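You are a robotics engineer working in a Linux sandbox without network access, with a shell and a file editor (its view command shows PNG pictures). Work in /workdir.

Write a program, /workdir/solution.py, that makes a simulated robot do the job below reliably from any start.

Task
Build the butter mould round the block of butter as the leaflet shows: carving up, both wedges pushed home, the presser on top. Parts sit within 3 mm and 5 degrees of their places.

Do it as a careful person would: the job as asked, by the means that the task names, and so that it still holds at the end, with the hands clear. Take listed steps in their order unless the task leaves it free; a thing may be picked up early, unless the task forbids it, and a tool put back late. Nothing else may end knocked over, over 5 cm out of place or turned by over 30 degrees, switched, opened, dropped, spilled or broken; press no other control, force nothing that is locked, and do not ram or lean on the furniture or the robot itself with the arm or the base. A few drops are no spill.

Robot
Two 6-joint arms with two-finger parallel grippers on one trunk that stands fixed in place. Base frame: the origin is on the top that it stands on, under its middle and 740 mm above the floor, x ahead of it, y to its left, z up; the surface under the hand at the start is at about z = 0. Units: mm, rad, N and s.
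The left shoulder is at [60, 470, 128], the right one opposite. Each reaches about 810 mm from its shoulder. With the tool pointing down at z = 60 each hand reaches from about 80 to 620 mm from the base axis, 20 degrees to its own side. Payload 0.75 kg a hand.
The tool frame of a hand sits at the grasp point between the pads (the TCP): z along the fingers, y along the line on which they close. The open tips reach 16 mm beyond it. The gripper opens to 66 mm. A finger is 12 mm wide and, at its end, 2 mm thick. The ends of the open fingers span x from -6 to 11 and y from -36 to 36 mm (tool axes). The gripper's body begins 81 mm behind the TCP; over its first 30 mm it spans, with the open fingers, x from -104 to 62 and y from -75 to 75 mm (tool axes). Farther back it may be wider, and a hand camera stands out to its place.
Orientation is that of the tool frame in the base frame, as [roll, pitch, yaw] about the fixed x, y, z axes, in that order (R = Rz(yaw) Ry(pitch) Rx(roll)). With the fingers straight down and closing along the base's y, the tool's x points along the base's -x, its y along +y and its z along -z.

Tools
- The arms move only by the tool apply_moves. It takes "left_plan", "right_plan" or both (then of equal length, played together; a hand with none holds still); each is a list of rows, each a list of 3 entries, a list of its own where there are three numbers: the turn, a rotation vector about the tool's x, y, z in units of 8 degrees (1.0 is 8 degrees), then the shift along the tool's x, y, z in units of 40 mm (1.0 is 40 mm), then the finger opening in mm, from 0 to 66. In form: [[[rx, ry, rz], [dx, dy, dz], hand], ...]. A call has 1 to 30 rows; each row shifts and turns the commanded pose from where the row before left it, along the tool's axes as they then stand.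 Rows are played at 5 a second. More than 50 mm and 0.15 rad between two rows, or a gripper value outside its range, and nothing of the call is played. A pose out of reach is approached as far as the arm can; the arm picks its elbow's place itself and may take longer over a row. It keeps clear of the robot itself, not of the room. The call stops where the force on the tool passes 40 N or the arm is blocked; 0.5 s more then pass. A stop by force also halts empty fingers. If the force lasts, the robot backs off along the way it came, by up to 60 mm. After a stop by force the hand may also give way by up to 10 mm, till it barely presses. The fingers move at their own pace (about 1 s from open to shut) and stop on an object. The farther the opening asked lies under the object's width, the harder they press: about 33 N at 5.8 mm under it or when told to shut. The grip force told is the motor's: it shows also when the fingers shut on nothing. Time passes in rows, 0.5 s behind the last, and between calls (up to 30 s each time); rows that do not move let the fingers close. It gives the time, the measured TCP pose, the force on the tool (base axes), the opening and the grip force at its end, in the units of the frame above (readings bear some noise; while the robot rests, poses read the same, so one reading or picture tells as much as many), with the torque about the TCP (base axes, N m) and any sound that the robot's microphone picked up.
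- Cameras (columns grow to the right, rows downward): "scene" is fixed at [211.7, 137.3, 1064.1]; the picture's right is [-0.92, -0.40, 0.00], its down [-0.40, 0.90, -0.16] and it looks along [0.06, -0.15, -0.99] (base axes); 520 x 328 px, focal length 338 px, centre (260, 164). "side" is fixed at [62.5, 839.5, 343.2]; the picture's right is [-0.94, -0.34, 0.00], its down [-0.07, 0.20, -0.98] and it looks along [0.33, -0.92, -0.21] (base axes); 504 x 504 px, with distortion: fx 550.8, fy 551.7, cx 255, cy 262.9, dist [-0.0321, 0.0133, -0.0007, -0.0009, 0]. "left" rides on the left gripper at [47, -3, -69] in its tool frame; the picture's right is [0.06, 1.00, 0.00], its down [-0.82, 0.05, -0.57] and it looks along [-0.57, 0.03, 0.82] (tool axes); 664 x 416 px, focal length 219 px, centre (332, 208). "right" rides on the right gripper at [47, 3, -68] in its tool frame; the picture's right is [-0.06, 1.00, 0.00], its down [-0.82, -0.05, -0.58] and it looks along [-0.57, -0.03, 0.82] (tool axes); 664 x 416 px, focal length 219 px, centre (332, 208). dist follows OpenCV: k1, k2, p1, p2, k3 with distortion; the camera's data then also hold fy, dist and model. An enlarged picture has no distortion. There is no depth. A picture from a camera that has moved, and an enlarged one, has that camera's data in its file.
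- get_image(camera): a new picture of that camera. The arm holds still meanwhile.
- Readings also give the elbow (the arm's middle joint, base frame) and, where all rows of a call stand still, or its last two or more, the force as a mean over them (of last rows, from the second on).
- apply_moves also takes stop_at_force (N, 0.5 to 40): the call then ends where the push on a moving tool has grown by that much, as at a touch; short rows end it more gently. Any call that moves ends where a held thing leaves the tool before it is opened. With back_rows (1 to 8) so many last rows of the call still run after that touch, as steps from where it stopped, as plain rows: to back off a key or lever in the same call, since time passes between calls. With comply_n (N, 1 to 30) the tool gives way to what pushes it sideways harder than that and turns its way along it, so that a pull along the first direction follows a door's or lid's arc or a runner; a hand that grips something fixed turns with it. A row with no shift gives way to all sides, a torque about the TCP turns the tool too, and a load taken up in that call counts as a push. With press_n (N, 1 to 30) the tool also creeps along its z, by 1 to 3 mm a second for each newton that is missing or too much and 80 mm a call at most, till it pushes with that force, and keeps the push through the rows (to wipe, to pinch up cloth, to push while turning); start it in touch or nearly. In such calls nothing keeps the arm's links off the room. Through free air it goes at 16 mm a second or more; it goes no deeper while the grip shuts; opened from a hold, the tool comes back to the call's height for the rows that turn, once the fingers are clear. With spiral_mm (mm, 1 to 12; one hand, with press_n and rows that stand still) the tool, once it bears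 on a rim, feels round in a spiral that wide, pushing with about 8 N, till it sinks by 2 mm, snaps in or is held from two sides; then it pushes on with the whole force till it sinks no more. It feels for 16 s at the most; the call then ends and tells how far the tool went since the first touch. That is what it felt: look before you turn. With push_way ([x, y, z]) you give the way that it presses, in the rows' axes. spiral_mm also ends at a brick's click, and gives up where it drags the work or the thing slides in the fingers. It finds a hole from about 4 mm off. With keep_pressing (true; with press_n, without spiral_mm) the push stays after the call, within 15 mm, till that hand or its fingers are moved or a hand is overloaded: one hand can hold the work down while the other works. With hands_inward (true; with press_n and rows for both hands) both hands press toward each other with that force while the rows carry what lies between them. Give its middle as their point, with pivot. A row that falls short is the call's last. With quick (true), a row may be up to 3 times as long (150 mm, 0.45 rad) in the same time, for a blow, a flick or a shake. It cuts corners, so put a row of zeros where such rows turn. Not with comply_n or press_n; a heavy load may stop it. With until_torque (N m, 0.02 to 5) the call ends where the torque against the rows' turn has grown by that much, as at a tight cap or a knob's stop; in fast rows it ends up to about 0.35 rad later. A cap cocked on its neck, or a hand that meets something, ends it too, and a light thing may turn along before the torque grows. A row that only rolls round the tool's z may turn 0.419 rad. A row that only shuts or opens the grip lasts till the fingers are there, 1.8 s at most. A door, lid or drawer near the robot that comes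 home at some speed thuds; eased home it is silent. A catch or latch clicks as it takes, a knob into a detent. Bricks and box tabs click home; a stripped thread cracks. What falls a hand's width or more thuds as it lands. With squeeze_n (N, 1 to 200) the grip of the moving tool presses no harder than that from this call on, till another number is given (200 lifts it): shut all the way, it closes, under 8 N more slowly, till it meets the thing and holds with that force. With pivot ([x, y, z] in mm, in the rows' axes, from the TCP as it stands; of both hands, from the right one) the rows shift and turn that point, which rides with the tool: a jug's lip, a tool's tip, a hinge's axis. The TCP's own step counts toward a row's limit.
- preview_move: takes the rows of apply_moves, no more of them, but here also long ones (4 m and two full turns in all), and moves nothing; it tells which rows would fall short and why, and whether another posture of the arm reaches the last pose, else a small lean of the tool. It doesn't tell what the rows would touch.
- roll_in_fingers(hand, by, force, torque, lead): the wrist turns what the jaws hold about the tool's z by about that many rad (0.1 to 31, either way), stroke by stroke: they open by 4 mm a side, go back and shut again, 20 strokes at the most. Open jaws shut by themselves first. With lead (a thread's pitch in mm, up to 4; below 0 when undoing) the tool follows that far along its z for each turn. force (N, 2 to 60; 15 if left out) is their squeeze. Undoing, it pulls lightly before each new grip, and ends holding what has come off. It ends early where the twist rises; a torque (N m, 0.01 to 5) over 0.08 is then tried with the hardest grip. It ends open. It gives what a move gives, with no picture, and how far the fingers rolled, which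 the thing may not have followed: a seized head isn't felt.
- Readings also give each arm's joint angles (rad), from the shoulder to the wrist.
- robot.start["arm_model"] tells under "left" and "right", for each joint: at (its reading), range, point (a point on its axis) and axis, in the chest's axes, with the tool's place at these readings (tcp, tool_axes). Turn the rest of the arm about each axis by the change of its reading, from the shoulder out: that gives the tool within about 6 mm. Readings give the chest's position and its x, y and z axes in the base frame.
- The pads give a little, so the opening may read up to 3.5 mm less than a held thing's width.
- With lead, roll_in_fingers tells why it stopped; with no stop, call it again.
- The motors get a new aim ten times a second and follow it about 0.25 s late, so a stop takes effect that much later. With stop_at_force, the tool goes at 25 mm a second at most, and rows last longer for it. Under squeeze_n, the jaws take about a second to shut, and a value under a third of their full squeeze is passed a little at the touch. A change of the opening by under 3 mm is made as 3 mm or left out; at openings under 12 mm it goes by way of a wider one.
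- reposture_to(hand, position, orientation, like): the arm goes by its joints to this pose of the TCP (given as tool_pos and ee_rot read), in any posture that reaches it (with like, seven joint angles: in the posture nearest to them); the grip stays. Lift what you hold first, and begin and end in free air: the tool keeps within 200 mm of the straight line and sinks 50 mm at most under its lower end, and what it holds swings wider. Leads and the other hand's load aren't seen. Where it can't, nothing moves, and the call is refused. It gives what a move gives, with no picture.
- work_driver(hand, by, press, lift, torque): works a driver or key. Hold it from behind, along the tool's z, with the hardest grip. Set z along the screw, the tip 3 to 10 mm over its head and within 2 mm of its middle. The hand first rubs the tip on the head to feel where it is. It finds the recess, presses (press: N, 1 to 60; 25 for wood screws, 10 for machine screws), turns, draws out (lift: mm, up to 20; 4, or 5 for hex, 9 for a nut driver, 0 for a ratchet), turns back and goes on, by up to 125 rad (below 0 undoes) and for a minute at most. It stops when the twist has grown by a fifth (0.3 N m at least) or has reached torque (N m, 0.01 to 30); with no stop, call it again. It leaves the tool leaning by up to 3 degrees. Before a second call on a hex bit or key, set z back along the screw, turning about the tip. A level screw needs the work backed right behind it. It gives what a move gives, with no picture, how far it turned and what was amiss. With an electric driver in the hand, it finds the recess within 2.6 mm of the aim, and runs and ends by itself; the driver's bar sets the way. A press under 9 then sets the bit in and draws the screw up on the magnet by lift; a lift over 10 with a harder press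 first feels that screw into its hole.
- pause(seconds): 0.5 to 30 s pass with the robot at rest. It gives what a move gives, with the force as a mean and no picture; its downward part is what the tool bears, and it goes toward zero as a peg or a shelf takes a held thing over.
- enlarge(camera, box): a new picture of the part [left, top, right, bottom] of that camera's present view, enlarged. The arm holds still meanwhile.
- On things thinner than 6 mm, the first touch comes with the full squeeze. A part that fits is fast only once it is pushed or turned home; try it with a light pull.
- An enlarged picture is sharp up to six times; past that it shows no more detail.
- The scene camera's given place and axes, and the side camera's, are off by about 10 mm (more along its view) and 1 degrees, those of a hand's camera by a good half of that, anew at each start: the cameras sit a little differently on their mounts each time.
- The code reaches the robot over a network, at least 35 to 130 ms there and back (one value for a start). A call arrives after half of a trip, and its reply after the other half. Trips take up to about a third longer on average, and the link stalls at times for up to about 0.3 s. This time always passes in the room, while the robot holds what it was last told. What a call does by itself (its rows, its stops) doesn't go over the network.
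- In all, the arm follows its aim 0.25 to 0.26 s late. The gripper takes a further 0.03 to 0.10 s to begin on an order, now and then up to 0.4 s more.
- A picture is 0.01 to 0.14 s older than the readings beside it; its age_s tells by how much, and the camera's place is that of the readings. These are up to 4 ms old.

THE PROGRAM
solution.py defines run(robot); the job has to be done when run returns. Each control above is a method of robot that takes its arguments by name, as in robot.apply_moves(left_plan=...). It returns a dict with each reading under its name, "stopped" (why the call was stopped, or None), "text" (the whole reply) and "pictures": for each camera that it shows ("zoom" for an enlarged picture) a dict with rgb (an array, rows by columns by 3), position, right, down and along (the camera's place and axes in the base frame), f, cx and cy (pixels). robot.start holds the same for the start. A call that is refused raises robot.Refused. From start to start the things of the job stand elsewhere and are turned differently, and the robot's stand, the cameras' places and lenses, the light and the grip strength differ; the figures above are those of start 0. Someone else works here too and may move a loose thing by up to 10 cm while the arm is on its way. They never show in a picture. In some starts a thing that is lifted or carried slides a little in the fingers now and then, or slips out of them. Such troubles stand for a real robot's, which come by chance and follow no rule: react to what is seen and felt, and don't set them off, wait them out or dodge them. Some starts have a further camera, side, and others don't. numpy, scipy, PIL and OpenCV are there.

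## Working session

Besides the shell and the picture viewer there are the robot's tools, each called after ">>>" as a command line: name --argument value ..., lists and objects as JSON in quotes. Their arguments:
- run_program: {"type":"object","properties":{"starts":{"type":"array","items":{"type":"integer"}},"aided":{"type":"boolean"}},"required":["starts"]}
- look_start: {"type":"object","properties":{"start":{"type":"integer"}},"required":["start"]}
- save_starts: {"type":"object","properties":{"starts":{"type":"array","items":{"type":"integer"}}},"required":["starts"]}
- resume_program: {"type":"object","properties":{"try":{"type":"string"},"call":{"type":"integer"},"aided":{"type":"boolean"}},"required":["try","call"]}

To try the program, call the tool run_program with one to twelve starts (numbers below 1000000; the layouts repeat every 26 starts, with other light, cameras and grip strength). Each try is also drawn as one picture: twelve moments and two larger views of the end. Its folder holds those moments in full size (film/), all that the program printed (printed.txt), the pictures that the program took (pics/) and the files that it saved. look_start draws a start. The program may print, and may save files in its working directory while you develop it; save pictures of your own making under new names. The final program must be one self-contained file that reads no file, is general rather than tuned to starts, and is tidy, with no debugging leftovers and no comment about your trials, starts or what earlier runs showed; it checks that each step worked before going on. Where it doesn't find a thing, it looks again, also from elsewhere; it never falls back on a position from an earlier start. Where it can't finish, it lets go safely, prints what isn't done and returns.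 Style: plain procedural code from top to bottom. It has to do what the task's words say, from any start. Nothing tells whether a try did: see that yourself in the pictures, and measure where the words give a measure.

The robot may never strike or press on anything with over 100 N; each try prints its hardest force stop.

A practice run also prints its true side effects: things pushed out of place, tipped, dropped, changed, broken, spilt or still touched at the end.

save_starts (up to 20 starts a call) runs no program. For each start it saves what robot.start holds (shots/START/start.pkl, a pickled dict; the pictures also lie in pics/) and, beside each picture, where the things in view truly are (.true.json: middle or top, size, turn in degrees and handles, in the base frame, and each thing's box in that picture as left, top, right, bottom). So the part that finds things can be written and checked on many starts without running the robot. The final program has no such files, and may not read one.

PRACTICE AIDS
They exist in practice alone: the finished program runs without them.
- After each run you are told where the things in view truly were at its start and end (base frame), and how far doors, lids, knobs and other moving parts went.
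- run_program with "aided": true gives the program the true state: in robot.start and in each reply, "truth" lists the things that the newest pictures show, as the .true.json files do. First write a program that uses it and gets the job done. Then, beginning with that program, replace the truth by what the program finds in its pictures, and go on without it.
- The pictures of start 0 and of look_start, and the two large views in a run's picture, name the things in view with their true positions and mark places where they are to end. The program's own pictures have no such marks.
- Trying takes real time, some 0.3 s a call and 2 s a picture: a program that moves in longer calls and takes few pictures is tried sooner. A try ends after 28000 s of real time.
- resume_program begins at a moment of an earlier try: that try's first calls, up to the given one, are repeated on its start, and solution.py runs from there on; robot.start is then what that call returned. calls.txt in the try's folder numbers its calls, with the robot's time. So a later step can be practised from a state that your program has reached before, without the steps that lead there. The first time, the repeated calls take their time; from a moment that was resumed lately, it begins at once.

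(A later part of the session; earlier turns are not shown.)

```bash
cd /workdir; sed -n '22,175p' runs/014_start10/printed.txt | grep -v "^    go" | sed 's/sideboard/s/g;s/endboard/e/g;s/butter/bu/;s/plate/p/;s/misfit/m/' | cut -c1-150
```

```text
  fit010 bed:0.91 p:0.85 l[-3.9 -10.3 0.7 | -1.86 1.66 0.36] r[-0.2 1.4 4.4 | 2.73 -0.09 0.07]
    m 1.11 [1.61 1.38 1.12 1.36] [0.1 -1.0 1.4 | -0.25 0.11 0.07]
  fit011 bed:0.86 p:0.88 l[-4.1 -10.4 0.7 | -1.86 1.65 0.39] r[-0.2 1.4 4.5 | 2.72 -0.09 0.07]
    m 1.16 [0.63 0.04 0.08 0.67] [-0.7 0.7 0.4 | 0.04 0.29 0.20]
   seated p [0.6 0.2 0.7]
  fit012 bed:0.90 p:0.93 l[-4.3 -10.6 0.9 | -1.83 1.69 0.24] r[-0.2 1.2 4.4 | 2.71 -0.11 0.07]
    m 1.12 [-0.08 -0.09 -0.24 -0.22] [-0.7 0.6 -0.2 | -0.14 0.01 0.22]
PLAN bu ('butter', 'left', np.float64(0.17), '[0.0 0.0 32.0 | -0.00 0.00 0.00]') 0.2s
  fit013 bu:0.87 l[-3.6 -9.6 2.1 | -2.82 0.59 0.16]
  fit014 bu:0.87 l[-5.1 -10.1 2.2 | -3.01 -0.20 0.33]
  fit015 bu:0.85 l[-5.5 -11.4 2.0 | -2.31 -0.94 0.38]
  fit016 bed:0.91 p:0.89 r[-0.4 1.2 6.6 | 2.93 0.25 0.13]
  fit017 bed:0.90 p:0.78 bu:0.45 l[-0.9 -9.8 1.7 | -2.64 1.35 -0.21] r[-0.2 1.3 6.4 | 2.92 0.26 0.14]
  fit018 bed:0.85 p:0.80 bu:0.51 l[-1.1 -10.1 1.6 | -2.36 1.50 -0.22] r[-0.4 1.1 6.4 | 2.92 0.24 0.13]
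    m 2.58 [-0.68  0.35 -1.45 -2.48] [-2.3 -1.1 -1.1 | -1.98 -0.53 -0.01]
  fit019 bed:0.86 p:0.80 bu:0.57 l[-1.3 -9.8 1.2 | -2.52 1.63 -0.22] r[-0.5 1.0 6.4 | 2.95 0.23 0.13]
    m 1.43 [ 0.7   2.46  0.39 -1.37] [-0.9 0.2 0.5 | -2.27 -0.92 0.62]
  fit020 bed:0.91 p:0.74 bu:0.60 l[-1.3 -9.9 0.9 | -2.43 1.67 -0.25] r[-0.5 1.1 6.5 | 2.91 0.24 0.12]
    m 1.77 [-2.66 -2.39 -2.49 -2.77] [-0.9 1.4 -2.6 | -0.12 -0.14 -0.08]
   seated bu [-1.9  5.  -3.8]
  fit021 bed:0.89 p:0.73 bu:0.63 l[-1.2 -9.9 0.8 | -2.46 1.71 -0.46] r[-0.4 1.4 6.4 | 2.93 0.23 0.15]
    m 1.74 [-2.76 -2.39 -0.86 -1.22] [1.7 0.2 -1.8 | 1.68 -0.19 -0.00]
PLAN side board ('side board 1', 'left', np.float64(0.15), '[0.0 0.0 72.0 | -0.00 -0.00 180.00]') 0.2s
  fit022 s1:0.96 s2:0.91 longrack:0.92 l[-1.1 -9.0 -0.1 | -3.22 0.43 -0.52]
  fit023 s1:0.96 s2:0.93 longrack:0.92 l[-1.4 -9.2 0.3 | -3.13 0.41 -0.38]
  fit024 s1:0.96 s2:0.92 longrack:0.92 l[-1.8 -9.2 0.3 | -3.03 0.29 -0.30]
  fit025 bed:0.92 p:0.61 bu:0.71 r[0.3 1.5 3.3 | 2.05 -0.90 -0.18]
  fit026 bed:0.92 p:0.67 bu:0.73 s1:0.85 l[-6.9 -10.3 1.4 | -2.49 1.58 -0.14] r[1.0 1.8 2.9 | 1.95 -0.86 -0.14]
  fit027 bed:0.91 p:0.74 bu:0.54 s1:0.76 l[-6.7 -10.3 1.8 | -2.44 1.68 -0.05] r[0.7 1.9 3.2 | 1.90 -0.89 -0.18]
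    m 1.09 [0.79 0.76 0.76 0.79] [0.5 -0.8 0.8 | 0.02 0.01 0.12]
  fit028 bed:0.90 p:0.00 bu:0.78 s1:0.85 l[-7.0 -10.5 1.3 | -2.17 1.64 0.26] r[0.6 1.0 2.8 | 2.08 -0.89 -0.22]
    m 0.81 [-0.05 -1.03 -0.97  0.01] [-0.3 0.2 -0.5 | 0.29 0.31 0.32]
  fit029 bed:0.86 p:0.00 bu:0.68 s1:0.86 l[-7.0 -10.5 1.1 | -2.06 1.66 0.25] r[0.7 0.6 2.8 | 2.23 -0.90 -0.21]
    m 0.57 [ 0.92 -0.04 -0.14  0.83] [-0.4 -0.2 0.4 | -0.45 0.31 0.12]
   seated side board 1 [0.2 0.9 2.1]
  fit030 bed:0.88 p:0.00 bu:0.70 s1:0.92 l[-6.8 -10.9 1.2 | -2.04 1.72 0.04] r[0.8 0.9 2.9 | 2.17 -0.89 -0.20]
    m 0.59 [ 0.46  0.05 -0.07  0.34] [-0.3 -0.3 0.2 | -0.60 0.13 0.09]
PLAN side board ('side board 2', 'left', np.float64(0.32), '[0.0 0.0 72.0 | -0.00 0.00 0.00]') 0.1s
  fit031 s2:0.96 longrack:0.95 l[-6.1 -10.4 -0.2 | -2.49 -0.16 -0.05]
  fit032 s2:0.96 longrack:0.95 l[-6.7 -10.4 0.0 | -2.70 -0.16 0.08]
  fit033 s2:0.96 longrack:0.95 l[-6.7 -10.2 -0.2 | -2.72 -0.22 0.15]
  fit034 bed:0.88 p:0.00 bu:0.61 s1:0.85 r[-0.2 1.0 6.4 | 3.01 0.33 -0.01]
  fit035 bed:0.86 p:0.00 bu:0.73 s1:0.86 s2:0.88 l[-1.0 -10.6 1.9 | -2.51 0.90 -0.83] r[-0.4 0.5 6.5 | 3.06 0.32 0.01]
  fit036 bed:0.86 p:0.00 bu:0.63 s1:0.80 s2:0.90 l[-1.0 -10.9 1.8 | -2.38 1.09 -0.78] r[-0.4 0.4 6.6 | 3.06 0.31 0.01]
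    m 1.70 [0.1  0.72 0.77 0.14] [-0.3 1.1 0.4 | 0.20 -0.20 0.38]
  fit037 bed:0.85 p:0.00 bu:0.64 s1:0.79 s2:0.90 l[-1.0 -10.7 1.8 | -2.36 1.14 -0.80] r[-0.3 0.6 6.7 | 3.09 0.31 0.00]
    m 2.57 [0.28 0.46 0.5  0.33] [-1.7 1.5 0.4 | 0.20 -0.06 -0.22]
  fit038 bed:0.87 p:0.00 bu:0.65 s1:0.81 s2:0.88 l[-0.5 -10.9 1.5 | -2.33 1.20 -0.83] r[-0.4 0.4 6.7 | 3.10 0.30 0.00]
    m 1.58 [-1.03 -0.73 -0.67 -0.97] [0.9 1.2 -0.9 | 0.25 -0.10 -0.09]
  fit039 bed:0.85 p:0.00 bu:0.66 s1:0.80 s2:0.89 l[-0.7 -10.7 1.5 | -2.41 1.13 -0.81] r[-0.4 0.5 6.7 | 3.06 0.28 -0.01]
    m 1.64 [-0.97 -0.54 -0.5  -0.93] [1.2 1.1 -0.7 | 0.20 -0.13 -0.05]
  fit040 bed:0.75 p:0.29 bu:0.66 s1:0.80 s2:0.87 l[-1.6 -10.5 1.6 | -2.37 1.12 -0.49] r[-0.2 1.1 7.0 | 2.92 0.34 0.00]
    m 2.73 [0.37 0.38 0.55 0.53] [0.4 2.2 0.5 | 0.78 -0.00 0.34]
  fit041 bed:0.79 p:0.29 bu:0.65 s1:0.79 s2:0.91 l[-1.3 -10.3 1.9 | -2.23 1.00 -0.52] r[-0.2 0.4 6.5 | 3.12 0.31 -0.01]
    m 2.10 [-0.19  0.6   0.67 -0.12] [0.4 1.9 0.2 | 0.33 -0.25 -0.10]
  fit042 bed:0.79 p:0.25 bu:0.57 s1:0.79 s2:0.88 l[-1.3 -10.6 2.0 | -2.13 0.95 -0.49] r[-0.2 0.2 6.5 | 3.18 0.31 -0.01]
    m 0.88 [-0.15  0.51  0.59 -0.07] [0.5 0.7 0.2 | 0.39 -0.21 0.02]
  fit043 bed:0.82 p:0.38 bu:0.55 s1:0.78 s2:0.89 l[-1.5 -10.1 1.8 | -2.56 0.56 -0.45] r[-0.2 0.6 6.5 | 3.07 0.31 0.01]
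    m 1.40 [-0.25  0.56  0.63 -0.18] [0.9 0.6 0.2 | 0.34 -0.26 -0.28]
   seated side board 2 [-0.7 -1.   8. ]
  fit044 bed:0.88 p:0.38 bu:0.53 s1:0.84 s2:0.92 l[-0.2 -10.5 2.1 | -2.32 1.06 -0.60] r[-0.2 0.7 6.5 | 3.04 0.31 0.01]
    m 1.30 [-0.1   0.44  0.63  0.08] [0.8 0.7 0.3 | 0.89 -0.18 -0.22]
PLAN end board ('end board 1', 'right', np.float64(0.28), '[0.0 0.0 68.0 | -15.69 -0.00 179.32]') 2.2s
  fit045 e1:0.92 e2:0.90 shortrack:0.70 r[-0.5 1.5 1.5 | 1.75 -1.53 -0.03]
  fit046 e1:0.76 e2:0.82 shortrack:0.68 r[-0.4 1.5 1.6 | 1.50 -1.53 -0.04]
  fit047 e1:0.81 e2:0.76 shortrack:0.70 r[-0.3 1.5 1.6 | 1.52 -1.46 -0.07]
  fit048 bed:0.77 p:0.00 bu:0.80 s1:0.90 s2:0.71 l[0.3 -10.5 6.4 | -3.71 -0.48 -0.58]
  fit049 bed:0.88 p:0.00 bu:0.74 s1:0.74 s2:0.90 e1:0.75 l[0.4 -10.4 6.4 | -3.73 -0.43 -0.54] r[-3.3 1.7 3.2 | 2.61 -0.61 -1.75]
  fit050 bed:0.90 p:0.00 bu:0.44 s1:0.75 s2:0.91 e1:0.73 l[0.4 -10.2 6.1 | -3.83 -0.44 -0.50] r[-3.2 2.0 3.2 | 2.77 -0.65 -1.71]
    m 2.33 [0.56 0.42 0.42 0.56] [-0.6 2.2 0.5 | -0.01 0.11 0.02]
  fit051 bed:0.90 p:0.00 bu:0.59 s1:0.73 s2:0.92 e1:0.70 l[0.3 -10.3 6.3 | -3.78 -0.49 -0.48] r[-3.2 1.9 3.4 | 2.77 -0.62 -1.71]
    m 0.95 [1.72 1.98 1.93 1.66] [-0.9 -0.1 1.8 | -0.33 -0.22 0.04]
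  fit052 bed:0.81 p:0.00 bu:0.25 s1:0.74 s2:0.79 e1:0.87 l[0.4 -11.4 6.9 | -3.43 -0.53 -0.41] r[-2.8 2.9 3.0 | 2.80 -0.70 -1.68]
    m 1.37 [-0.11  1.09  1.11 -0.09] [1.3 0.1 0.5 | 0.11 -1.00 -0.30]
   seated end board 1 [0.  0.8 4.5]
  fit053 bed:0.71 p:0.00 bu:0.33 s1:0.69 s2:0.79 e1:0.69 l[0.6 -11.5 6.8 | -3.42 -0.48 -0.47] r[-2.8 2.5 3.1 | 2.73 -0.70 -1.71]
    m 1.47 [-0.11  0.87  0.89 -0.09] [1.3 0.3 0.4 | 0.10 -0.81 -0.33]
PLAN end board ('end board 2', 'right', np.float64(0.66), '[0.0 0.0 68.0 | -31.26 -0.00 177.27]') 0.9s
  fit054 e2:0.94 shortrack:0.95 r[-2.2 2.4 2.2 | 1.42 -1.58 -1.66]
  fit055 e2:0.73 shortrack:0.96 r[-2.6 2.4 2.2 | 1.25 -1.70 -1.71]
  fit056 e2:0.60 shortrack:0.96 r[-2.5 2.5 2.1 | 1.24 -1.72 -1.71]
  fit057 bed:0.57 p:0.45 bu:0.55 s1:0.89 s2:0.69 e1:0.88 l[0.6 -11.4 7.7 | -3.22 -1.16 -0.51]
  fit058 bed:0.68 p:0.57 bu:0.62 s1:0.73 s2:0.85 e1:0.94 e2:0.71 l[0.5 -11.1 7.7 | -3.22 -1.13 -0.52] r[-1.1 -0.1 3.4 | 2.15 -0.59 -1.74]
  fit059 bed:0.65 p:0.47 bu:0.59 s1:0.76 s2:0.80 e1:0.95 e2:0.80 l[0.3 -11.0 7.6 | -3.25 -1.17 -0.49] r[-1.2 0.2 3.7 | 2.15 -0.66 -1.69]
    m 1.25 [0.78 1.07 1.02 0.73] [-1.0 0.6 0.9 | -0.30 -0.24 -0.26]
  fit060 bed:0.49 p:0.14 bu:0.73 s1:0.69 s2:0.58 e1:0.81 e2:0.71 l[0.9 -11.8 8.3 | -2.99 -1.19 -0.46] r[-1.6 0.6 4.5 | 1.53 -0.78 -1.40]
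    m 1.66 [ 0.29 -0.13 -0.14  0.27] [-1.6 0.2 0.1 | -0.07 0.35 0.10]
   seated end board 2 [0.8 0.9 6.7]
  fit061 bed:0.48 p:0.38 bu:0.73 s1:0.74 s2:0.65 e1:0.90 e2:0.81 l[0.9 -11.8 8.1 | -3.00 -1.15 -0.48] r[-0.8 0.9 3.6 | 1.85 -0.66 -1.36]
    m 1.64 [ 0.37 -0.05 -0.02  0.4 ] [-1.6 -0.2 0.2 | 0.17 0.34 0.02]
PLAN wedge ('wedge 1', 'right', np.float64(0.06), '[0.0 0.0 87.0 | -0.00 -0.00 90.00]') 0.8s
  fit062 wedge1:0.56 wedge2:0.57 wedgerack:0.53 r[-1.1 1.6 1.2 | 1.84 -1.82 -1.34]
  fit063 wedge1:0.59 wedge2:0.49 wedgerack:0.61 r[-0.6 1.6 1.3 | 1.91 -1.54 -1.51]
  fit064 wedge1:0.58 wedge2:0.51 wedgerack:0.56 r[-1.0 1.9 0.9 | 1.82 -1.76 -1.35]
  fit065 bed:0.30 p:0.00 bu:0.62 s1:0.90 s2:0.73 e1:0.90 e2:0.86 l[0.6 -12.0 4.6 | -1.44 0.29 -0.52]
  fit066 bed:0.75 p:0.00 bu:0.44 s1:0.57 s2:0.24 e1:0.58 e2:0.60 wedge1:0.42 l[3.2 -15.1 12.3 | -1.26 0.26 -0.64] r[-2.4 -0.5 1.4 | 2.30 -0.60 -1.51]
  fit067 bed:0.68 p:0.00 bu:0.31 s1:0.58 s2:0.30 e1:0.60 e2:0.62 wedge1:0.48 l[6.6 -15.4 14.8 | -0.54 1.28 -1.64] r[-2.8 -0.3 1.8 | 2.43 -0.64 -1.37]
    m 0.50 [1.24 1.26 1.31 1.29] [-0.2 -0.3 1.3 | 0.21 -0.03 0.12]
  fit068 bed:0.48 p:0.00 bu:0.32 s1:0.52 s2:0.13 e1:0.61 e2:0.56 wedge1:0.40 l[6.7 -17.2 14.8 | -0.10 1.00 -1.56] r[-4.1 0.3 2.2 | 2.36 -1.37 -1.22]
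    m 1.82 [1.2  1.82 2.1  1.47] [1.0 1.6 1.6 | 1.23 -1.48 0.17]
  fit069 bed:0.52 p:0.00 bu:0.36 s1:0.51 s2:0.12 e1:0.63 e2:0.30 wedge1:0.40 l[6.5 -17.6 15.4 | 0.10 0.78 -1.65] r[-5.2 0.7 1.5 | 2.15 -2.04 -1.13]
    m 2.39 [0.2  0.42 0.36 0.14] [2.2 -0.8 0.3 | -0.25 -0.50 0.20]
  fit070 bed:0.47 p:0.00 bu:0.31 s1:0.50 s2:0.12 e1:0.63 e2:0.48 wedge1:0.38 l[6.8 -18.1 16.0 | 0.33 0.78 -1.81] r[-4.1 0.6 1.8 | 2.29 -1.62 -1.27]
    m 5.64 [1.18 0.75 0.39 0.81] [2.0 -5.2 1.1 | -1.61 1.01 -0.08]
  fit071 bed:0.45 p:0.00 bu:0.31 s1:0.53 s2:0.16 e1:0.63 e2:0.53 wedge1:0.41 l[6.3 -18.2 16.0 | 0.36 0.59 -1.74] r[-4.3 0.5 2.0 | 2.33 -1.38 -1.28]
    m 1.68 [1.42 1.28 1.4  1.54] [1.7 0.3 1.4 | 0.52 0.33 0.01]
  fit072 bed:0.37 p:0.00 bu:0.26 s1:0.52 s2:0.09 e1:0.63 e2:0.62 wedge1:0.46 l[4.7 -18.6 15.9 | 0.30 0.16 -1.40] r[-3.9 0.4 2.0 | 2.71 -1.21 -1.09]
    m 1.75 [-0.69 -0.63 -0.38 -0.45] [1.6 0.4 -0.6 | 1.08 -0.18 -0.32]
   seated wedge 1 [ 1.5 -0.1  2.2]
  fit073 bed:0.46 p:0.00 bu:0.29 s1:0.51 s2:0.08 e1:0.66 e2:0.58 wedge1:0.24 l[3.5 -19.1 15.2 | 0.26 -0.25 -1.08] r[-3.9 0.0 1.9 | 2.51 -1.26 -1.16]
    m 1.60 [-0.64 -0.57 -0.28 -0.35] [1.6 0.1 -0.5 | 1.27 -0.18 -0.15]
PLAN wedge ('wedge 2', 'right', np.float64(0.99), '[0.0 0.0 87.0 | 23.51 -23.51 87.75]') 0.5s
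  fit074 wedge2:0.26 wedgerack:0.47 r[-4.2 0.8 6.6 | 2.53 -1.35 -1.05]
Traceback (most recent call last):
```

```bash
cd /workdir && ls && wc -l src/*.py dev/*.py && cat build.sh
```

```text
__pycache__
build.sh
dev
m.png
m1.png
mont.py
pics
runs
shots
solution.py
src
start0
   117 src/10_base.py
   150 src/20_shapes.py
   206 src/30_vision.py
   277 src/40_motion.py
   118 src/50_look.py
   154 src/70_plan.py
    99 src/80_work.py
    21 dev/bias.py
    62 dev/dbg.py
    49 dev/exp1.py
    62 dev/exp2.py
    15 dev/exp3.py
    24 dev/exp4.py
    29 dev/geo_all.py
    18 dev/geo_all2.py
    30 dev/geo_bed.py
    53 dev/geo_finger.py
    18 dev/id1.py
    16 dev/id2.py
    19 dev/id3.py
     9 dev/id4.py
    71 dev/lib0.py
   829 dev/lib1.py
    12 dev/plot.py
    35 dev/shapes0.py
     9 dev/t1.py
    26 dev/t2.py
   190 dev/vis0.py
  2718 total
#!/bin/bash
# usage: build.sh [extra files appended]
cd /workdir; cat src/*.py "$@" > solution.py; python3 -m py_compile solution.py && wc -l solution.py
```

```bash
cd /workdir && cat src/10_base.py src/20_shapes.py src/30_vision.py
```

```text
"""Build the butter mould round the block of butter, in the leaflet's order.

Every thing is a small solid model. The cameras fit these models to the edges in their
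pictures, which tells where things lie and where the hands truly are. One hand carries
a part, the other one watches, and the last millimetres are found by touch.
Units are mm and rad; a pose is a 4 x 4 matrix.
"""
import itertools

import cv2
import numpy as np
from scipy.spatial.transform import Rotation

inv = np.linalg.inv
norm = np.linalg.norm
RANDOM = np.random.default_rng(0)


# ---------------------------------------------------------------- poses

def frame(axes, origin=(0, 0, 0)):
    pose = np.eye(4)
    pose[:3, :3] = axes
    pose[:3, 3] = origin
    return pose


def shift(x=0, y=0, z=0):
    return np.array([[1, 0, 0, x], [0, 1, 0, y], [0, 0, 1, z], [0, 0, 0, 1.0]])


def rot_x(angle):
    c, s = np.cos(angle), np.sin(angle)
    return np.array([[1, 0, 0, 0], [0, c, -s, 0], [0, s, c, 0], [0, 0, 0, 1]])


def rot_y(angle):
    c, s = np.cos(angle), np.sin(angle)
    return np.array([[c, 0, s, 0], [0, 1, 0, 0], [-s, 0, c, 0], [0, 0, 0, 1]])


def rot_z(angle):
    c, s = np.cos(angle), np.sin(angle)
    return np.array([[c, -s, 0, 0], [s, c, 0, 0], [0, 0, 1, 0], [0, 0, 0, 1]])


def from_steps(steps):
    """The pose that a shift and a rotation vector (six numbers) lead to."""
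    return frame(Rotation.from_rotvec(steps[3:]).as_matrix(), steps[:3])


def to_steps(pose):
    return np.r_[pose[:3, 3], Rotation.from_matrix(pose[:3, :3]).as_rotvec()]


def carry(pose, points):
    return points @ pose[:3, :3].T + pose[:3, 3]


def apart(a, b):
    """Distance and angle between two poses."""
    steps = to_steps(inv(a) @ b)
    return norm(steps[:3]), norm(steps[3:])


def between(a, b, mm, rad):
    """Evenly spaced poses from a (left out) to b."""
    steps = to_steps(inv(a) @ b)
    count = int(max(norm(steps[:3]) / mm, norm(steps[3:]) / rad)) + 1
    return [a @ from_steps(steps * k / count) for k in range(1, count + 1)]


def heading(pose):
    return np.arctan2(pose[1, 0], pose[0, 0])


# ---------------------------------------------------------------- the arms' geometry

HANDS = ('left', 'right')
OTHER = {'left': 'right', 'right': 'left'}
SENSE = {'left': -1, 'right': 1}
SHOULDER = {'left': np.array([60, 470, 128.0]), 'right': np.array([60, -470, 128.0])}
UPPER_ARM, FOREARM, WRIST_TO_TOOL = np.array([60, 0, 300.0]), 300, 200
JOINT_LOW = np.array([-1.9, -1.7, 0.3, -2.6, 0.3, -3.02])
JOINT_HIGH = np.array([1.9, 1.18, 2.9, 2.6, 2.15, 3.02])


def arm_links(hand, q):
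    """Elbow, wrist and tool pose for the six joint angles q."""
    sense = SENSE[hand]
    upper = rot_z(sense * q[0]) @ rot_y(q[1])
    lower = upper @ rot_y(q[2])
    elbow = SHOULDER[hand] + upper[:3, :3] @ UPPER_ARM
    wrist = elbow + FOREARM * lower[:3, 2]
    tool = lower @ rot_z(sense * q[3]) @ rot_y(q[4]) @ rot_z(sense * q[5])
    tool[:3, 3] = wrist + WRIST_TO_TOOL * tool[:3, 2]
    return elbow, wrist, tool


def tool_at(hand, q):
    return arm_links(hand, q)[2]


def joints_for(hand, tool):
    """Joint angles for a tool pose, elbow up; None where it is out of reach."""
    sense, upper = SENSE[hand], norm(UPPER_ARM)
    x, y, z = tool[:3, 3] - WRIST_TO_TOOL * tool[:3, 2] - SHOULDER[hand]
    cos = (x * x + y * y + z * z - upper ** 2 - FOREARM ** 2) / (2 * upper * FOREARM)
    if abs(cos) > 1:
        return None
    bend, crook = np.arccos(cos), np.arctan2(UPPER_ARM[0], UPPER_ARM[2])
    lean = np.arctan2(np.hypot(x, y), z) - np.arctan2(FOREARM * np.sin(bend), upper + FOREARM * cos)
    swing = np.arctan2(y, x)
    m = (rot_z(swing) @ rot_y(lean + bend)).T @ tool
    q = np.array([sense * swing, lean - crook, bend + crook, sense * np.arctan2(m[1, 2], m[0, 2]),
                  np.arccos(np.clip(m[2, 2], -1, 1)), sense * np.arctan2(m[2, 1], -m[2, 0])])
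    return q if np.all(q > JOINT_LOW) and np.all(q < JOINT_HIGH) else None


# ---------------------------------------------------------------- models of the things

COLOUR = {'table': (80, 105, 130), 'oak': (150, 110, 80), 'beech': (185, 160, 120),
          'walnut': (105, 62, 50), 'pin': (130, 90, 60), 'butter': (215, 205, 135),
          'white': (195, 195, 200), 'black': (35, 35, 37), 'hole': (25, 15, 12)}


def oblong(x0, x1, y0, y1, z):
    return np.array([[x0, y0, z], [x1, y0, z], [x1, y1, z], [x0, y1, z]], float)


def loft(low, high, stuff):
    """The convex solid between two outlines: its faces, edges and enclosing ball."""
    corners = np.r_[low, high]
    middle = corners.mean(0)
    low_next, high_next = np.roll(low, -1, 0), np.roll(high, -1, 0)
    lids = [np.cross(ring[1] - ring[0], ring[2] - ring[1]) for ring in (low, high)]
    normals = np.r_[np.cross(high_next - low, high - low_next), lids]
    on_face = np.r_[low, low[:1], high[:1]]
    normals *= (np.sign(np.sum(normals * (on_face - middle), 1)) / norm(normals, axis=1))[:, None]
    edges = np.stack([np.r_[low, high, low], np.r_[low_next, high_next, high]], 1)
    return dict(normals=normals, offsets=np.sum(normals * on_face, 1), edges=edges, middle=middle,
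                radius=norm(corners - middle, axis=1).max(), stuff=stuff)


def block(x0, x1, y0, y1, z0, z1, stuff):
    return loft(oblong(x0, x1, y0, y1, z0), oblong(x0, x1, y0, y1, z1), stuff)


def bevelled_foot(x, y):
    return loft(oblong(2.3 - x, x - 2.3, 2.3 - y, y - 2.3, 0), oblong(-x, x, -y, y, 4.5), 'beech')


def turned(x, outline, stuff, sides=12):
    """A round piece standing at x, from a list of (radius, height)."""
    angle = np.arange(sides) * 2 * np.pi / sides
    rings = [np.c_[x + r * np.cos(angle), r * np.sin(angle), np.full(sides, z)] for r, z in outline]
    return [loft(low, high, stuff) for low, high in zip(rings, rings[1:])]


def mirrored(solids, x, y):
    """The solids together with their image under x -> x * sign, y -> y * sign."""
    signs = np.array([x, y, 1.0])
    return solids + [dict(solid, **{key: solid[key] * signs for key in ('normals', 'edges', 'middle')})
                     for solid in solids]


BED_QUARTER = [block(90.35, 105, 29.7, 42.3, 0, 18, 'oak'), block(13, 20, 44, 66, 18, 60, 'oak'),
               loft(oblong(13, 20, 44, 66, 60), oblong(15, 20, 44, 66, 64), 'oak')]
BED_HALF = mirrored(BED_QUARTER, -1, 1) + turned(35, [(4, 18), (4, 24), (2.75, 26)], 'beech') + [
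    block(-105, 105, 42.3, 66, 0, 18, 'oak'), block(-90.35, 90.35, 29.7, 42.3, 0, 12, 'oak'),
    loft(oblong(-13, 13, 48, 66, 18), oblong(-13, 13, 53, 66, 60), 'oak'),
    loft(oblong(-13, 13, 53, 66, 60), oblong(-13, 13, 56, 66, 64), 'oak')]
SIDE_END = [block(70.4, 90, -6, 6, 4.5, 85, 'beech'), block(59.6, 70.4, -1, 6, 4.5, 85, 'beech')] + turned(
    80.3, [(3.5, 85), (3.5, 103), (2.25, 105)], 'pin')
WEDGE_OUTLINES = [oblong(-x, x, -y, y, z)
                  for x, y, z in ((10, 3, 0), (12, 3.23, 4), (12, 6.5, 60), (12, 6.5, 95), (10, 4.5, 97))]

# Each model has its origin in the middle of its foot, x along its length and z up.
SOLIDS = {
    'bed': [block(-105, 105, -29.7, 29.7, 0, 18, 'oak')] + mirrored(BED_HALF, -1, -1),
    'plate': [block(-59, 59, -29, 29, 0, 15, 'beech')],
    'butter': [block(-55.6, 55.6, -26.1, 26.1, 0, 43.6, 'butter')],
    'side board': [block(-59.6, 59.6, -6, 6, 4.5, 85, 'beech'), bevelled_foot(90, 6)] + mirrored(SIDE_END, -1, 1),
    'end board': [block(-34.5, 34.5, -5, 5, 4.5, 79, 'beech'), bevelled_foot(34.5, 5)],
    'wedge': [loft(low, high, 'walnut') for low, high in zip(WEDGE_OUTLINES, WEDGE_OUTLINES[1:])],
    'tie bar': [block(-50, 50, -8, 8, 0, 15, 'walnut')]
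    + mirrored(turned(36, [(4.3, 14), (4.3, 15.02)], 'hole'), -1, 1),
    'presser': [block(-58.5, 58.5, -29, 29, 0, 12, 'beech')]
    + turned(0, [(11, 12), (11, 38), (16.2, 41), (16.2, 55), (11.2, 60)], 'beech', 16),
    'slab': [block(-75, 75, -42, 42, 0, 6, 'white')],
    'long rack': [block(-103.5, 103.5, -45, 45, 0, 24, 'walnut')],
    'short rack': [block(-47.5, 47.5, -44, 44, 0, 24, 'walnut')],
    'wedge rack': [block(-62, 62, -23, 23, 0, 36, 'walnut')],
}

# Plain boxes round each thing, to keep clear of.
BOXES = {
    'bed': [(-105, 105, -66, 66, 0, 18), (-20, 20, 44, 66, 0, 64), (-20, 20, -66, -44, 0, 64),
            (-39, 39, -4, 4, 0, 26)],
    'side board': [(-90, 90, -6, 6, 0, 85), (76.8, 83.8, -3.5, 3.5, 85, 105), (-83.8, -76.8, -3.5, 3.5, 85, 105)],
    'presser': [(-58.5, 58.5, -29, 29, 0, 12), (-16, 16, -16, 16, 0, 60)],
}
for key, solids in SOLIDS.items():
    corners = np.concatenate([solid['edges'][:, 0] for solid in solids])
    BOXES.setdefault(key, [tuple(np.c_[corners.min(0), corners.max(0)].ravel())])

# A hand, in the tool's axes. A finger is a row of outlines, measured from its own jaw.
FINGER_OUTLINES = [oblong(-1.5, 8.4, -0.15, 1.45, 16), oblong(-16.55, 16.55, 4.06, 19.6, -25),
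                   oblong(-27, 27, 7, 30, -58), oblong(-22, 22, 7, 30, -81)]
FINGER = [loft(FINGER_OUTLINES[1], FINGER_OUTLINES[0], 'black'),
          dict(loft(FINGER_OUTLINES[2], FINGER_OUTLINES[1], 'black'), edges=np.zeros((0, 2, 3)))]
GRIPPER_BOXES = [(-30, 25, -75, 75, -112, -81), (38, 64, -14, 14, -108, -76), (-45, 30, -32, 32, -230, -112),
                 (-108, -45, -26, 26, -162, -105)]
GRIPPER = [block(*box, 'black') for box in GRIPPER_BOXES]


# ---------------------------------------------------------------- the picture of the world

# Each node is a thing, a hand or a camera, with its pose in its parent (None: the robot's base).
NODES = {}


def kind(name):
    return name.rstrip(' 12')


def put(name, parent, pose, solids=None):
    if solids is None:
        solids = SOLIDS.get(kind(name), ())
    NODES[name] = dict(parent=parent, pose=pose, solids=solids)


def world(name):
    if name is None:
        return np.eye(4)
    return world(NODES[name]['parent']) @ NODES[name]['pose']


def attach(name, parent, pose=None):
    """Let a node ride with another one, from where it is or from the given place in the world."""
    NODES[name].update(pose=inv(world(parent)) @ (world(name) if pose is None else pose), parent=parent)


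def move_node(name, pose):
    attach(name, NODES[name]['parent'], pose)


def rides_on(name, carrier):
    while name is not None and name != carrier:
        name = NODES[name]['parent']
    return name is not None


def things(carrier=None):
    """The things on the table, or a carrier with the things that ride on it."""
    if carrier is not None:
        return [name for name in NODES if kind(name) in BOXES and rides_on(name, carrier)]
    return [name for name in NODES if kind(name) in BOXES and not any(rides_on(name, hand) for hand in HANDS)]


def corners_of(names):
    return np.concatenate([carry(world(name), np.array(list(itertools.product(box[:2], box[2:4], box[4:]))))
                           for name in names for box in BOXES[kind(name)]])


def foot_of(name):
    return oblong(*BOXES[kind(name)][0][:4], 0)


# ---------------------------------------------------------------- fitting the models to pictures

TABLE_TOP = 1.0
# Brightness and two colour differences, from the logarithms of red, green and blue.
TINTS = np.array([[1 / 3, 1 / 3, 1 / 3], [0.9, 0, -0.9], [-0.6, 1.2, -0.6]])
STUFFS = list(COLOUR)
LOG_COLOUR = np.log([COLOUR[stuff] for stuff in STUFFS])


def project(view, points):
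    """Pixels and depths of points of the world."""
    local = carry(inv(world(view['camera'])), points)
    return view['f'] * local[..., :2] / np.maximum(local[..., 2:], 1) + view['centre'], local[..., 2]


def rays(view, pixels):
    local = np.c_[(pixels - view['centre']) / view['f'], np.ones(len(pixels))]
    return local @ world(view['camera'])[:3, :3].T


def inside(view, pixels, border=0):
    size = np.array(view['rgb'].shape[1::-1])
    return np.all((pixels > border) & (pixels < size - border), -1)


def cast(view, pixels):
    """Depth, surface normal and stuff that the models show at these pixels."""
    eye, way = world(view['camera'])[:3, 3], rays(view, pixels)
    depth = (TABLE_TOP - eye[2]) / np.minimum(way[:, 2], -1e-3)
    normal = np.tile([0, 0, 1.0], (len(way), 1))
    stuff = np.full(len(way), STUFFS.index('table'))
    length = norm(way, axis=1)
    for name, node in NODES.items():
        if not node['solids']:
            continue
        pose = world(name)
        start, local = carry(inv(pose), eye), way @ pose[:3, :3]
        for solid in node['solids']:
            to_middle = solid['middle'] - start
            near = np.flatnonzero((local @ to_middle / length) ** 2 > to_middle @ to_middle - solid['radius'] ** 2)
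            if not len(near):
                continue
            slope = local[near] @ solid['normals'].T + 1e-12
            reach = (solid['offsets'] - solid['normals'] @ start) / slope
            entries = np.where(slope < 0, reach, -1e9)
            entry = entries.max(1)
            hit = (entry < np.where(slope < 0, 1e9, reach).min(1)) & (entry > 0) & (entry < depth[near])
            depth[near[hit]] = entry[hit]
            normal[near[hit]] = solid['normals'][entries[hit].argmax(1)] @ pose[:3, :3].T
            stuff[near[hit]] = STUFFS.index(solid['stuff'])
    return depth, normal, stuff


def edge_marks(view, names, spacing=7):
    """Points on the edges of these nodes that should show, with the change of colour across them."""
    rows = []
    for number, name in enumerate(names):
        edges, pose = np.concatenate([solid['edges'] for solid in NODES[name]['solids']]), world(name)
        ends, depth = project(view, carry(pose, edges))
        length = norm(ends[:, 1] - ends[:, 0], axis=1)
        count = (np.clip(np.round(length / spacing), length > 2.5, 150) * (depth.max(1) > 15)).astype(int)
        edge = np.repeat(np.arange(len(edges)), count)
        share = (np.arange(len(edge)) - (np.cumsum(count) - count)[edge] + 0.5) / count[edge]
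        run = edges[edge, 1] - edges[edge, 0]
        point = edges[edge, 0] + run * share[:, None]
        pixel, depth = project(view, carry(pose, point))
        along = project(view, carry(pose, point + 1e-4 * run))[0] - pixel
        along /= norm(along, axis=1, keepdims=True) + 1e-12
        row = np.c_[point, pixel, -along[:, 1], along[:, 0], depth, np.full(len(edge), number)]
        rows.append(row[(depth > 15) & inside(view, pixel, 6)])
    rows = np.concatenate(rows)
    pixel, across, depth = rows[:, 3:5], rows[:, 5:7], rows[:, 7]
    probes = [pixel + step * across for step in (-0.25, 0.25, -2.5, 2.5)]
    reach, normal, stuff = [a.reshape(4, len(rows), *a.shape[1:]) for a in cast(view, np.concatenate(probes))]
    spot = rays(view, pixel) * depth[:, None]
    touches = np.array([abs(np.sum(normal[k] * (rays(view, probes[k]) * reach[k][:, None] - spot), 1)) < 0.05
                        for k in (0, 1)])
    in_sight = touches.any(0) & (touches | (reach[:2] > depth)).all(0)
    in_sight &= reach[:2].max(0) > depth * (1 - 2 / view['f']) - 0.4
    shows = (np.sum(normal[0] * normal[1], 1) < 0.8) | (stuff[0] != stuff[1])
    shows |= ~touches.all(0) & (abs(reach[0] - reach[1]) > 2)
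    shade = LOG_COLOUR[stuff] + 0.45 * np.clip(normal[..., 2:], 0, 1)
    alone = (abs(shade[2:] - shade[:2]).max(2) < 0.15).all(0)
    black = stuff[:2] == STUFFS.index('black')
    change = (shade[1] - shade[0]) @ TINTS.T
    change[black.any(0), 1:] = 0
    keep = in_sight & shows & alone & ~black.all(0)
    return dict(names=names, point=rows[keep, :3], across=across[keep], node=rows[keep, 8].astype(int),
                change=change[keep])


def marks_in_world(marks):
    poses = np.array([world(name) for name in marks['names']])[marks['node']]
    return np.einsum('nij,nj->ni', poses[:, :3, :3], marks['point']) + poses[:, :3, 3]


def edge_strength(slope, change):
    """How well a slope of the tints agrees with the expected change of colour."""
    size = norm(change, axis=-1)
    agreeing = np.sum(slope * change, -1) / (size + 1e-9)
    return np.where(size > 0.2, np.maximum(agreeing, -0.25 * agreeing), 0.7 * abs(slope[..., 0]))


def find_edges(view, marks, spread):
    """For each mark the nearest good edge of the picture, and how far it can be trusted."""
    pixel, across = project(view, marks_in_world(marks))[0], marks['across']
    if not len(pixel):
        return pixel, np.zeros(0)
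    offsets = np.arange(-int(2.5 * spread) - 4, int(2.5 * spread) + 5)
    profile = 0
    for step in range(-2, 3):
        start = pixel + step * across[:, ::-1] * (1, -1) - 0.5
        grid = (start[:, None] + offsets[:, None] * across[:, None]).astype(np.float32)
        profile += cv2.remap(view['rgb'], grid, None, cv2.INTER_LINEAR, borderMode=cv2.BORDER_REPLICATE) / 5
    level = cv2.blur(profile, (9, 1)) + 12
    slope = cv2.filter2D(profile, -1, np.array([[-0.25, -0.5, 0, 0.5, 0.25]]))
    strength = edge_strength((slope / level) @ TINTS.T, marks['change'][:, None])
    peak = np.zeros(strength.shape, bool)
    peak[:, 2:-2] = (strength[:, 2:-2] > strength[:, 1:-3]) & (strength[:, 2:-2] >= strength[:, 3:-1])
    merit = peak * strength ** 2 / (strength ** 2 + 0.07 ** 2) * np.exp(-0.5 * (offsets / (spread + 0.7)) ** 2)
    each, best = np.arange(len(pixel)), np.clip(merit.argmax(1), 2, len(offsets) - 3)
    strength = edge_strength((slope / level[each, best][:, None]) @ TINTS.T, marks['change'][:, None])
    before, top, after = (strength[each, best + k] for k in (-1, 0, 1))
    offset = offsets[best] + np.clip(0.5 * (before - after) / np.minimum(before - 2 * top + after, -1e-6), -1, 1)
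    return pixel + offset[:, None] * across, (merit.max(1) > 0) * top ** 2 / (top ** 2 + 0.07 ** 2)


def sensitivity(view, marks, free):
    """By how many pixels each mark moves across its edge as each free node shifts and turns."""
    camera, points = world(view['camera']), marks_in_world(marks)
    local = carry(inv(camera), points)
    pull = np.c_[marks['across'], -np.sum(marks['across'] * local[:, :2], 1) / local[:, 2]]
    pull = pull * view['f'] / local[:, 2:] @ camera[:3, :3].T
    columns = []
    for name in free:
        sign = np.array([rides_on(seen, name) for seen in marks['names']], float) - rides_on(view['camera'], name)
        pose = world(name)
        own = pull @ pose[:3, :3]
        columns.append(sign[marks['node'], None] * np.c_[own, np.cross(carry(inv(pose), points), own)])
    return np.hstack(columns)


def fit(sights, free, spreads=(6, 4, 2.5, 1.5, 1), expected=None):
    """Move the free nodes till the models lie on the pictures' edges.

    sights lists (view, names of the nodes to fit in it); free gives each node's leeway, as six
    standard deviations round its expected pose. Returns, for each name, the share of its edges found.
    """
    expected = {name: NODES[name]['pose'] for name in free} | (expected or {})
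    stiffness = 1 / np.concatenate([free[name] for name in free]) ** 2
    for spread in spreads:
        found = []
        for view, names in sights:
            marks = view['marks'] = edge_marks(view, names)
            found.append((view, marks) + find_edges(view, marks, spread))
        for narrowing in (0.8, 0.55, 0.35):
            strain = np.concatenate([to_steps(inv(expected[name]) @ NODES[name]['pose']) for name in free])
            matrix, drive = np.diag(stiffness), -stiffness * strain
            for view, marks, edge, trust in found:
                miss = np.sum((edge - project(view, marks_in_world(marks))[0]) * marks['across'], 1)
                weight = trust / (1 + (miss / max(0.7, spread * narrowing)) ** 2) ** 2 / (1 + 0.3 * spread) ** 2
                slopes = sensitivity(view, marks, free)
                matrix += slopes.T * weight @ slopes
                drive += slopes.T * weight @ miss
                marks['good'] = (abs(miss) < 1.2) & (trust > 0.25)
            for name, steps in zip(free, np.linalg.solve(matrix, drive).reshape(-1, 6)):
                NODES[name]['pose'] = NODES[name]['pose'] @ from_steps(steps)
    tally = {}
    for _, marks, _, _ in found:
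        for number, name in enumerate(marks['names']):
            tally.setdefault(name, []).extend(marks['good'][marks['node'] == number])
    return {name: float(sum(good)) / (len(good) + 5) for name, good in tally.items()}


def steps_grid(**ranges):
    """All combinations of small motions; each axis is given as (extent, spacing)."""
    axes = []
    for axis in ('x', 'y', 'z', 'rx', 'ry', 'rz'):
        extent, spacing = ranges.get(axis, (0, 1))
        axes.append(np.arange(-round(extent / spacing), round(extent / spacing) + 1) * spacing)
    return np.stack(np.meshgrid(*axes), -1).reshape(-1, 6).astype(float)


def best_motion(sights, pivot, steps, blur_mm):
    """Of the given motions about the pivot, the one that best lays the models on the edges."""
    score, turns = np.zeros(len(steps)), Rotation.from_rotvec(steps[:, 3:]).as_matrix()
    for view, names in sights:
        marks = edge_marks(view, names, 10)
        if not len(marks['node']):
            continue
        some = RANDOM.permutation(len(marks['node']))[:200]
        points, across = marks_in_world(marks)[some], marks['across'][some].astype(np.float32)
        blur = np.clip(blur_mm * view['f'] / np.median(project(view, points)[1]), 1, 12)
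        tints = (np.log(cv2.GaussianBlur(view['rgb'], (0, 0), blur) + 12) @ TINTS.T).astype(np.float32)
        slopes = [cv2.Sobel(tints, -1, dx, 1 - dx, scale=0.3 * blur) for dx in (1, 0)]
        local = carry(inv(pivot), points)
        for some_steps in np.array_split(np.arange(len(steps)), len(steps) // 2000 + 1):
            tried = local @ turns[some_steps].transpose(0, 2, 1) + steps[some_steps, None, :3]
            pixel = (project(view, carry(pivot, tried))[0] - 0.5).astype(np.float32)
            right, down = (cv2.remap(slope, pixel, None, cv2.INTER_NEAREST) for slope in slopes)
            strength = edge_strength(right * across[:, :1] + down * across[:, 1:], marks['change'][some])
            strength = np.maximum(strength - norm(right * across[:, 1:] - down * across[:, :1], axis=-1), 0)
            score[some_steps] += np.sum(strength / (strength + 0.25), 1)
    return pivot @ from_steps(steps[np.argmax(score - 1e-6 * norm(steps, axis=1))]) @ inv(pivot)
```

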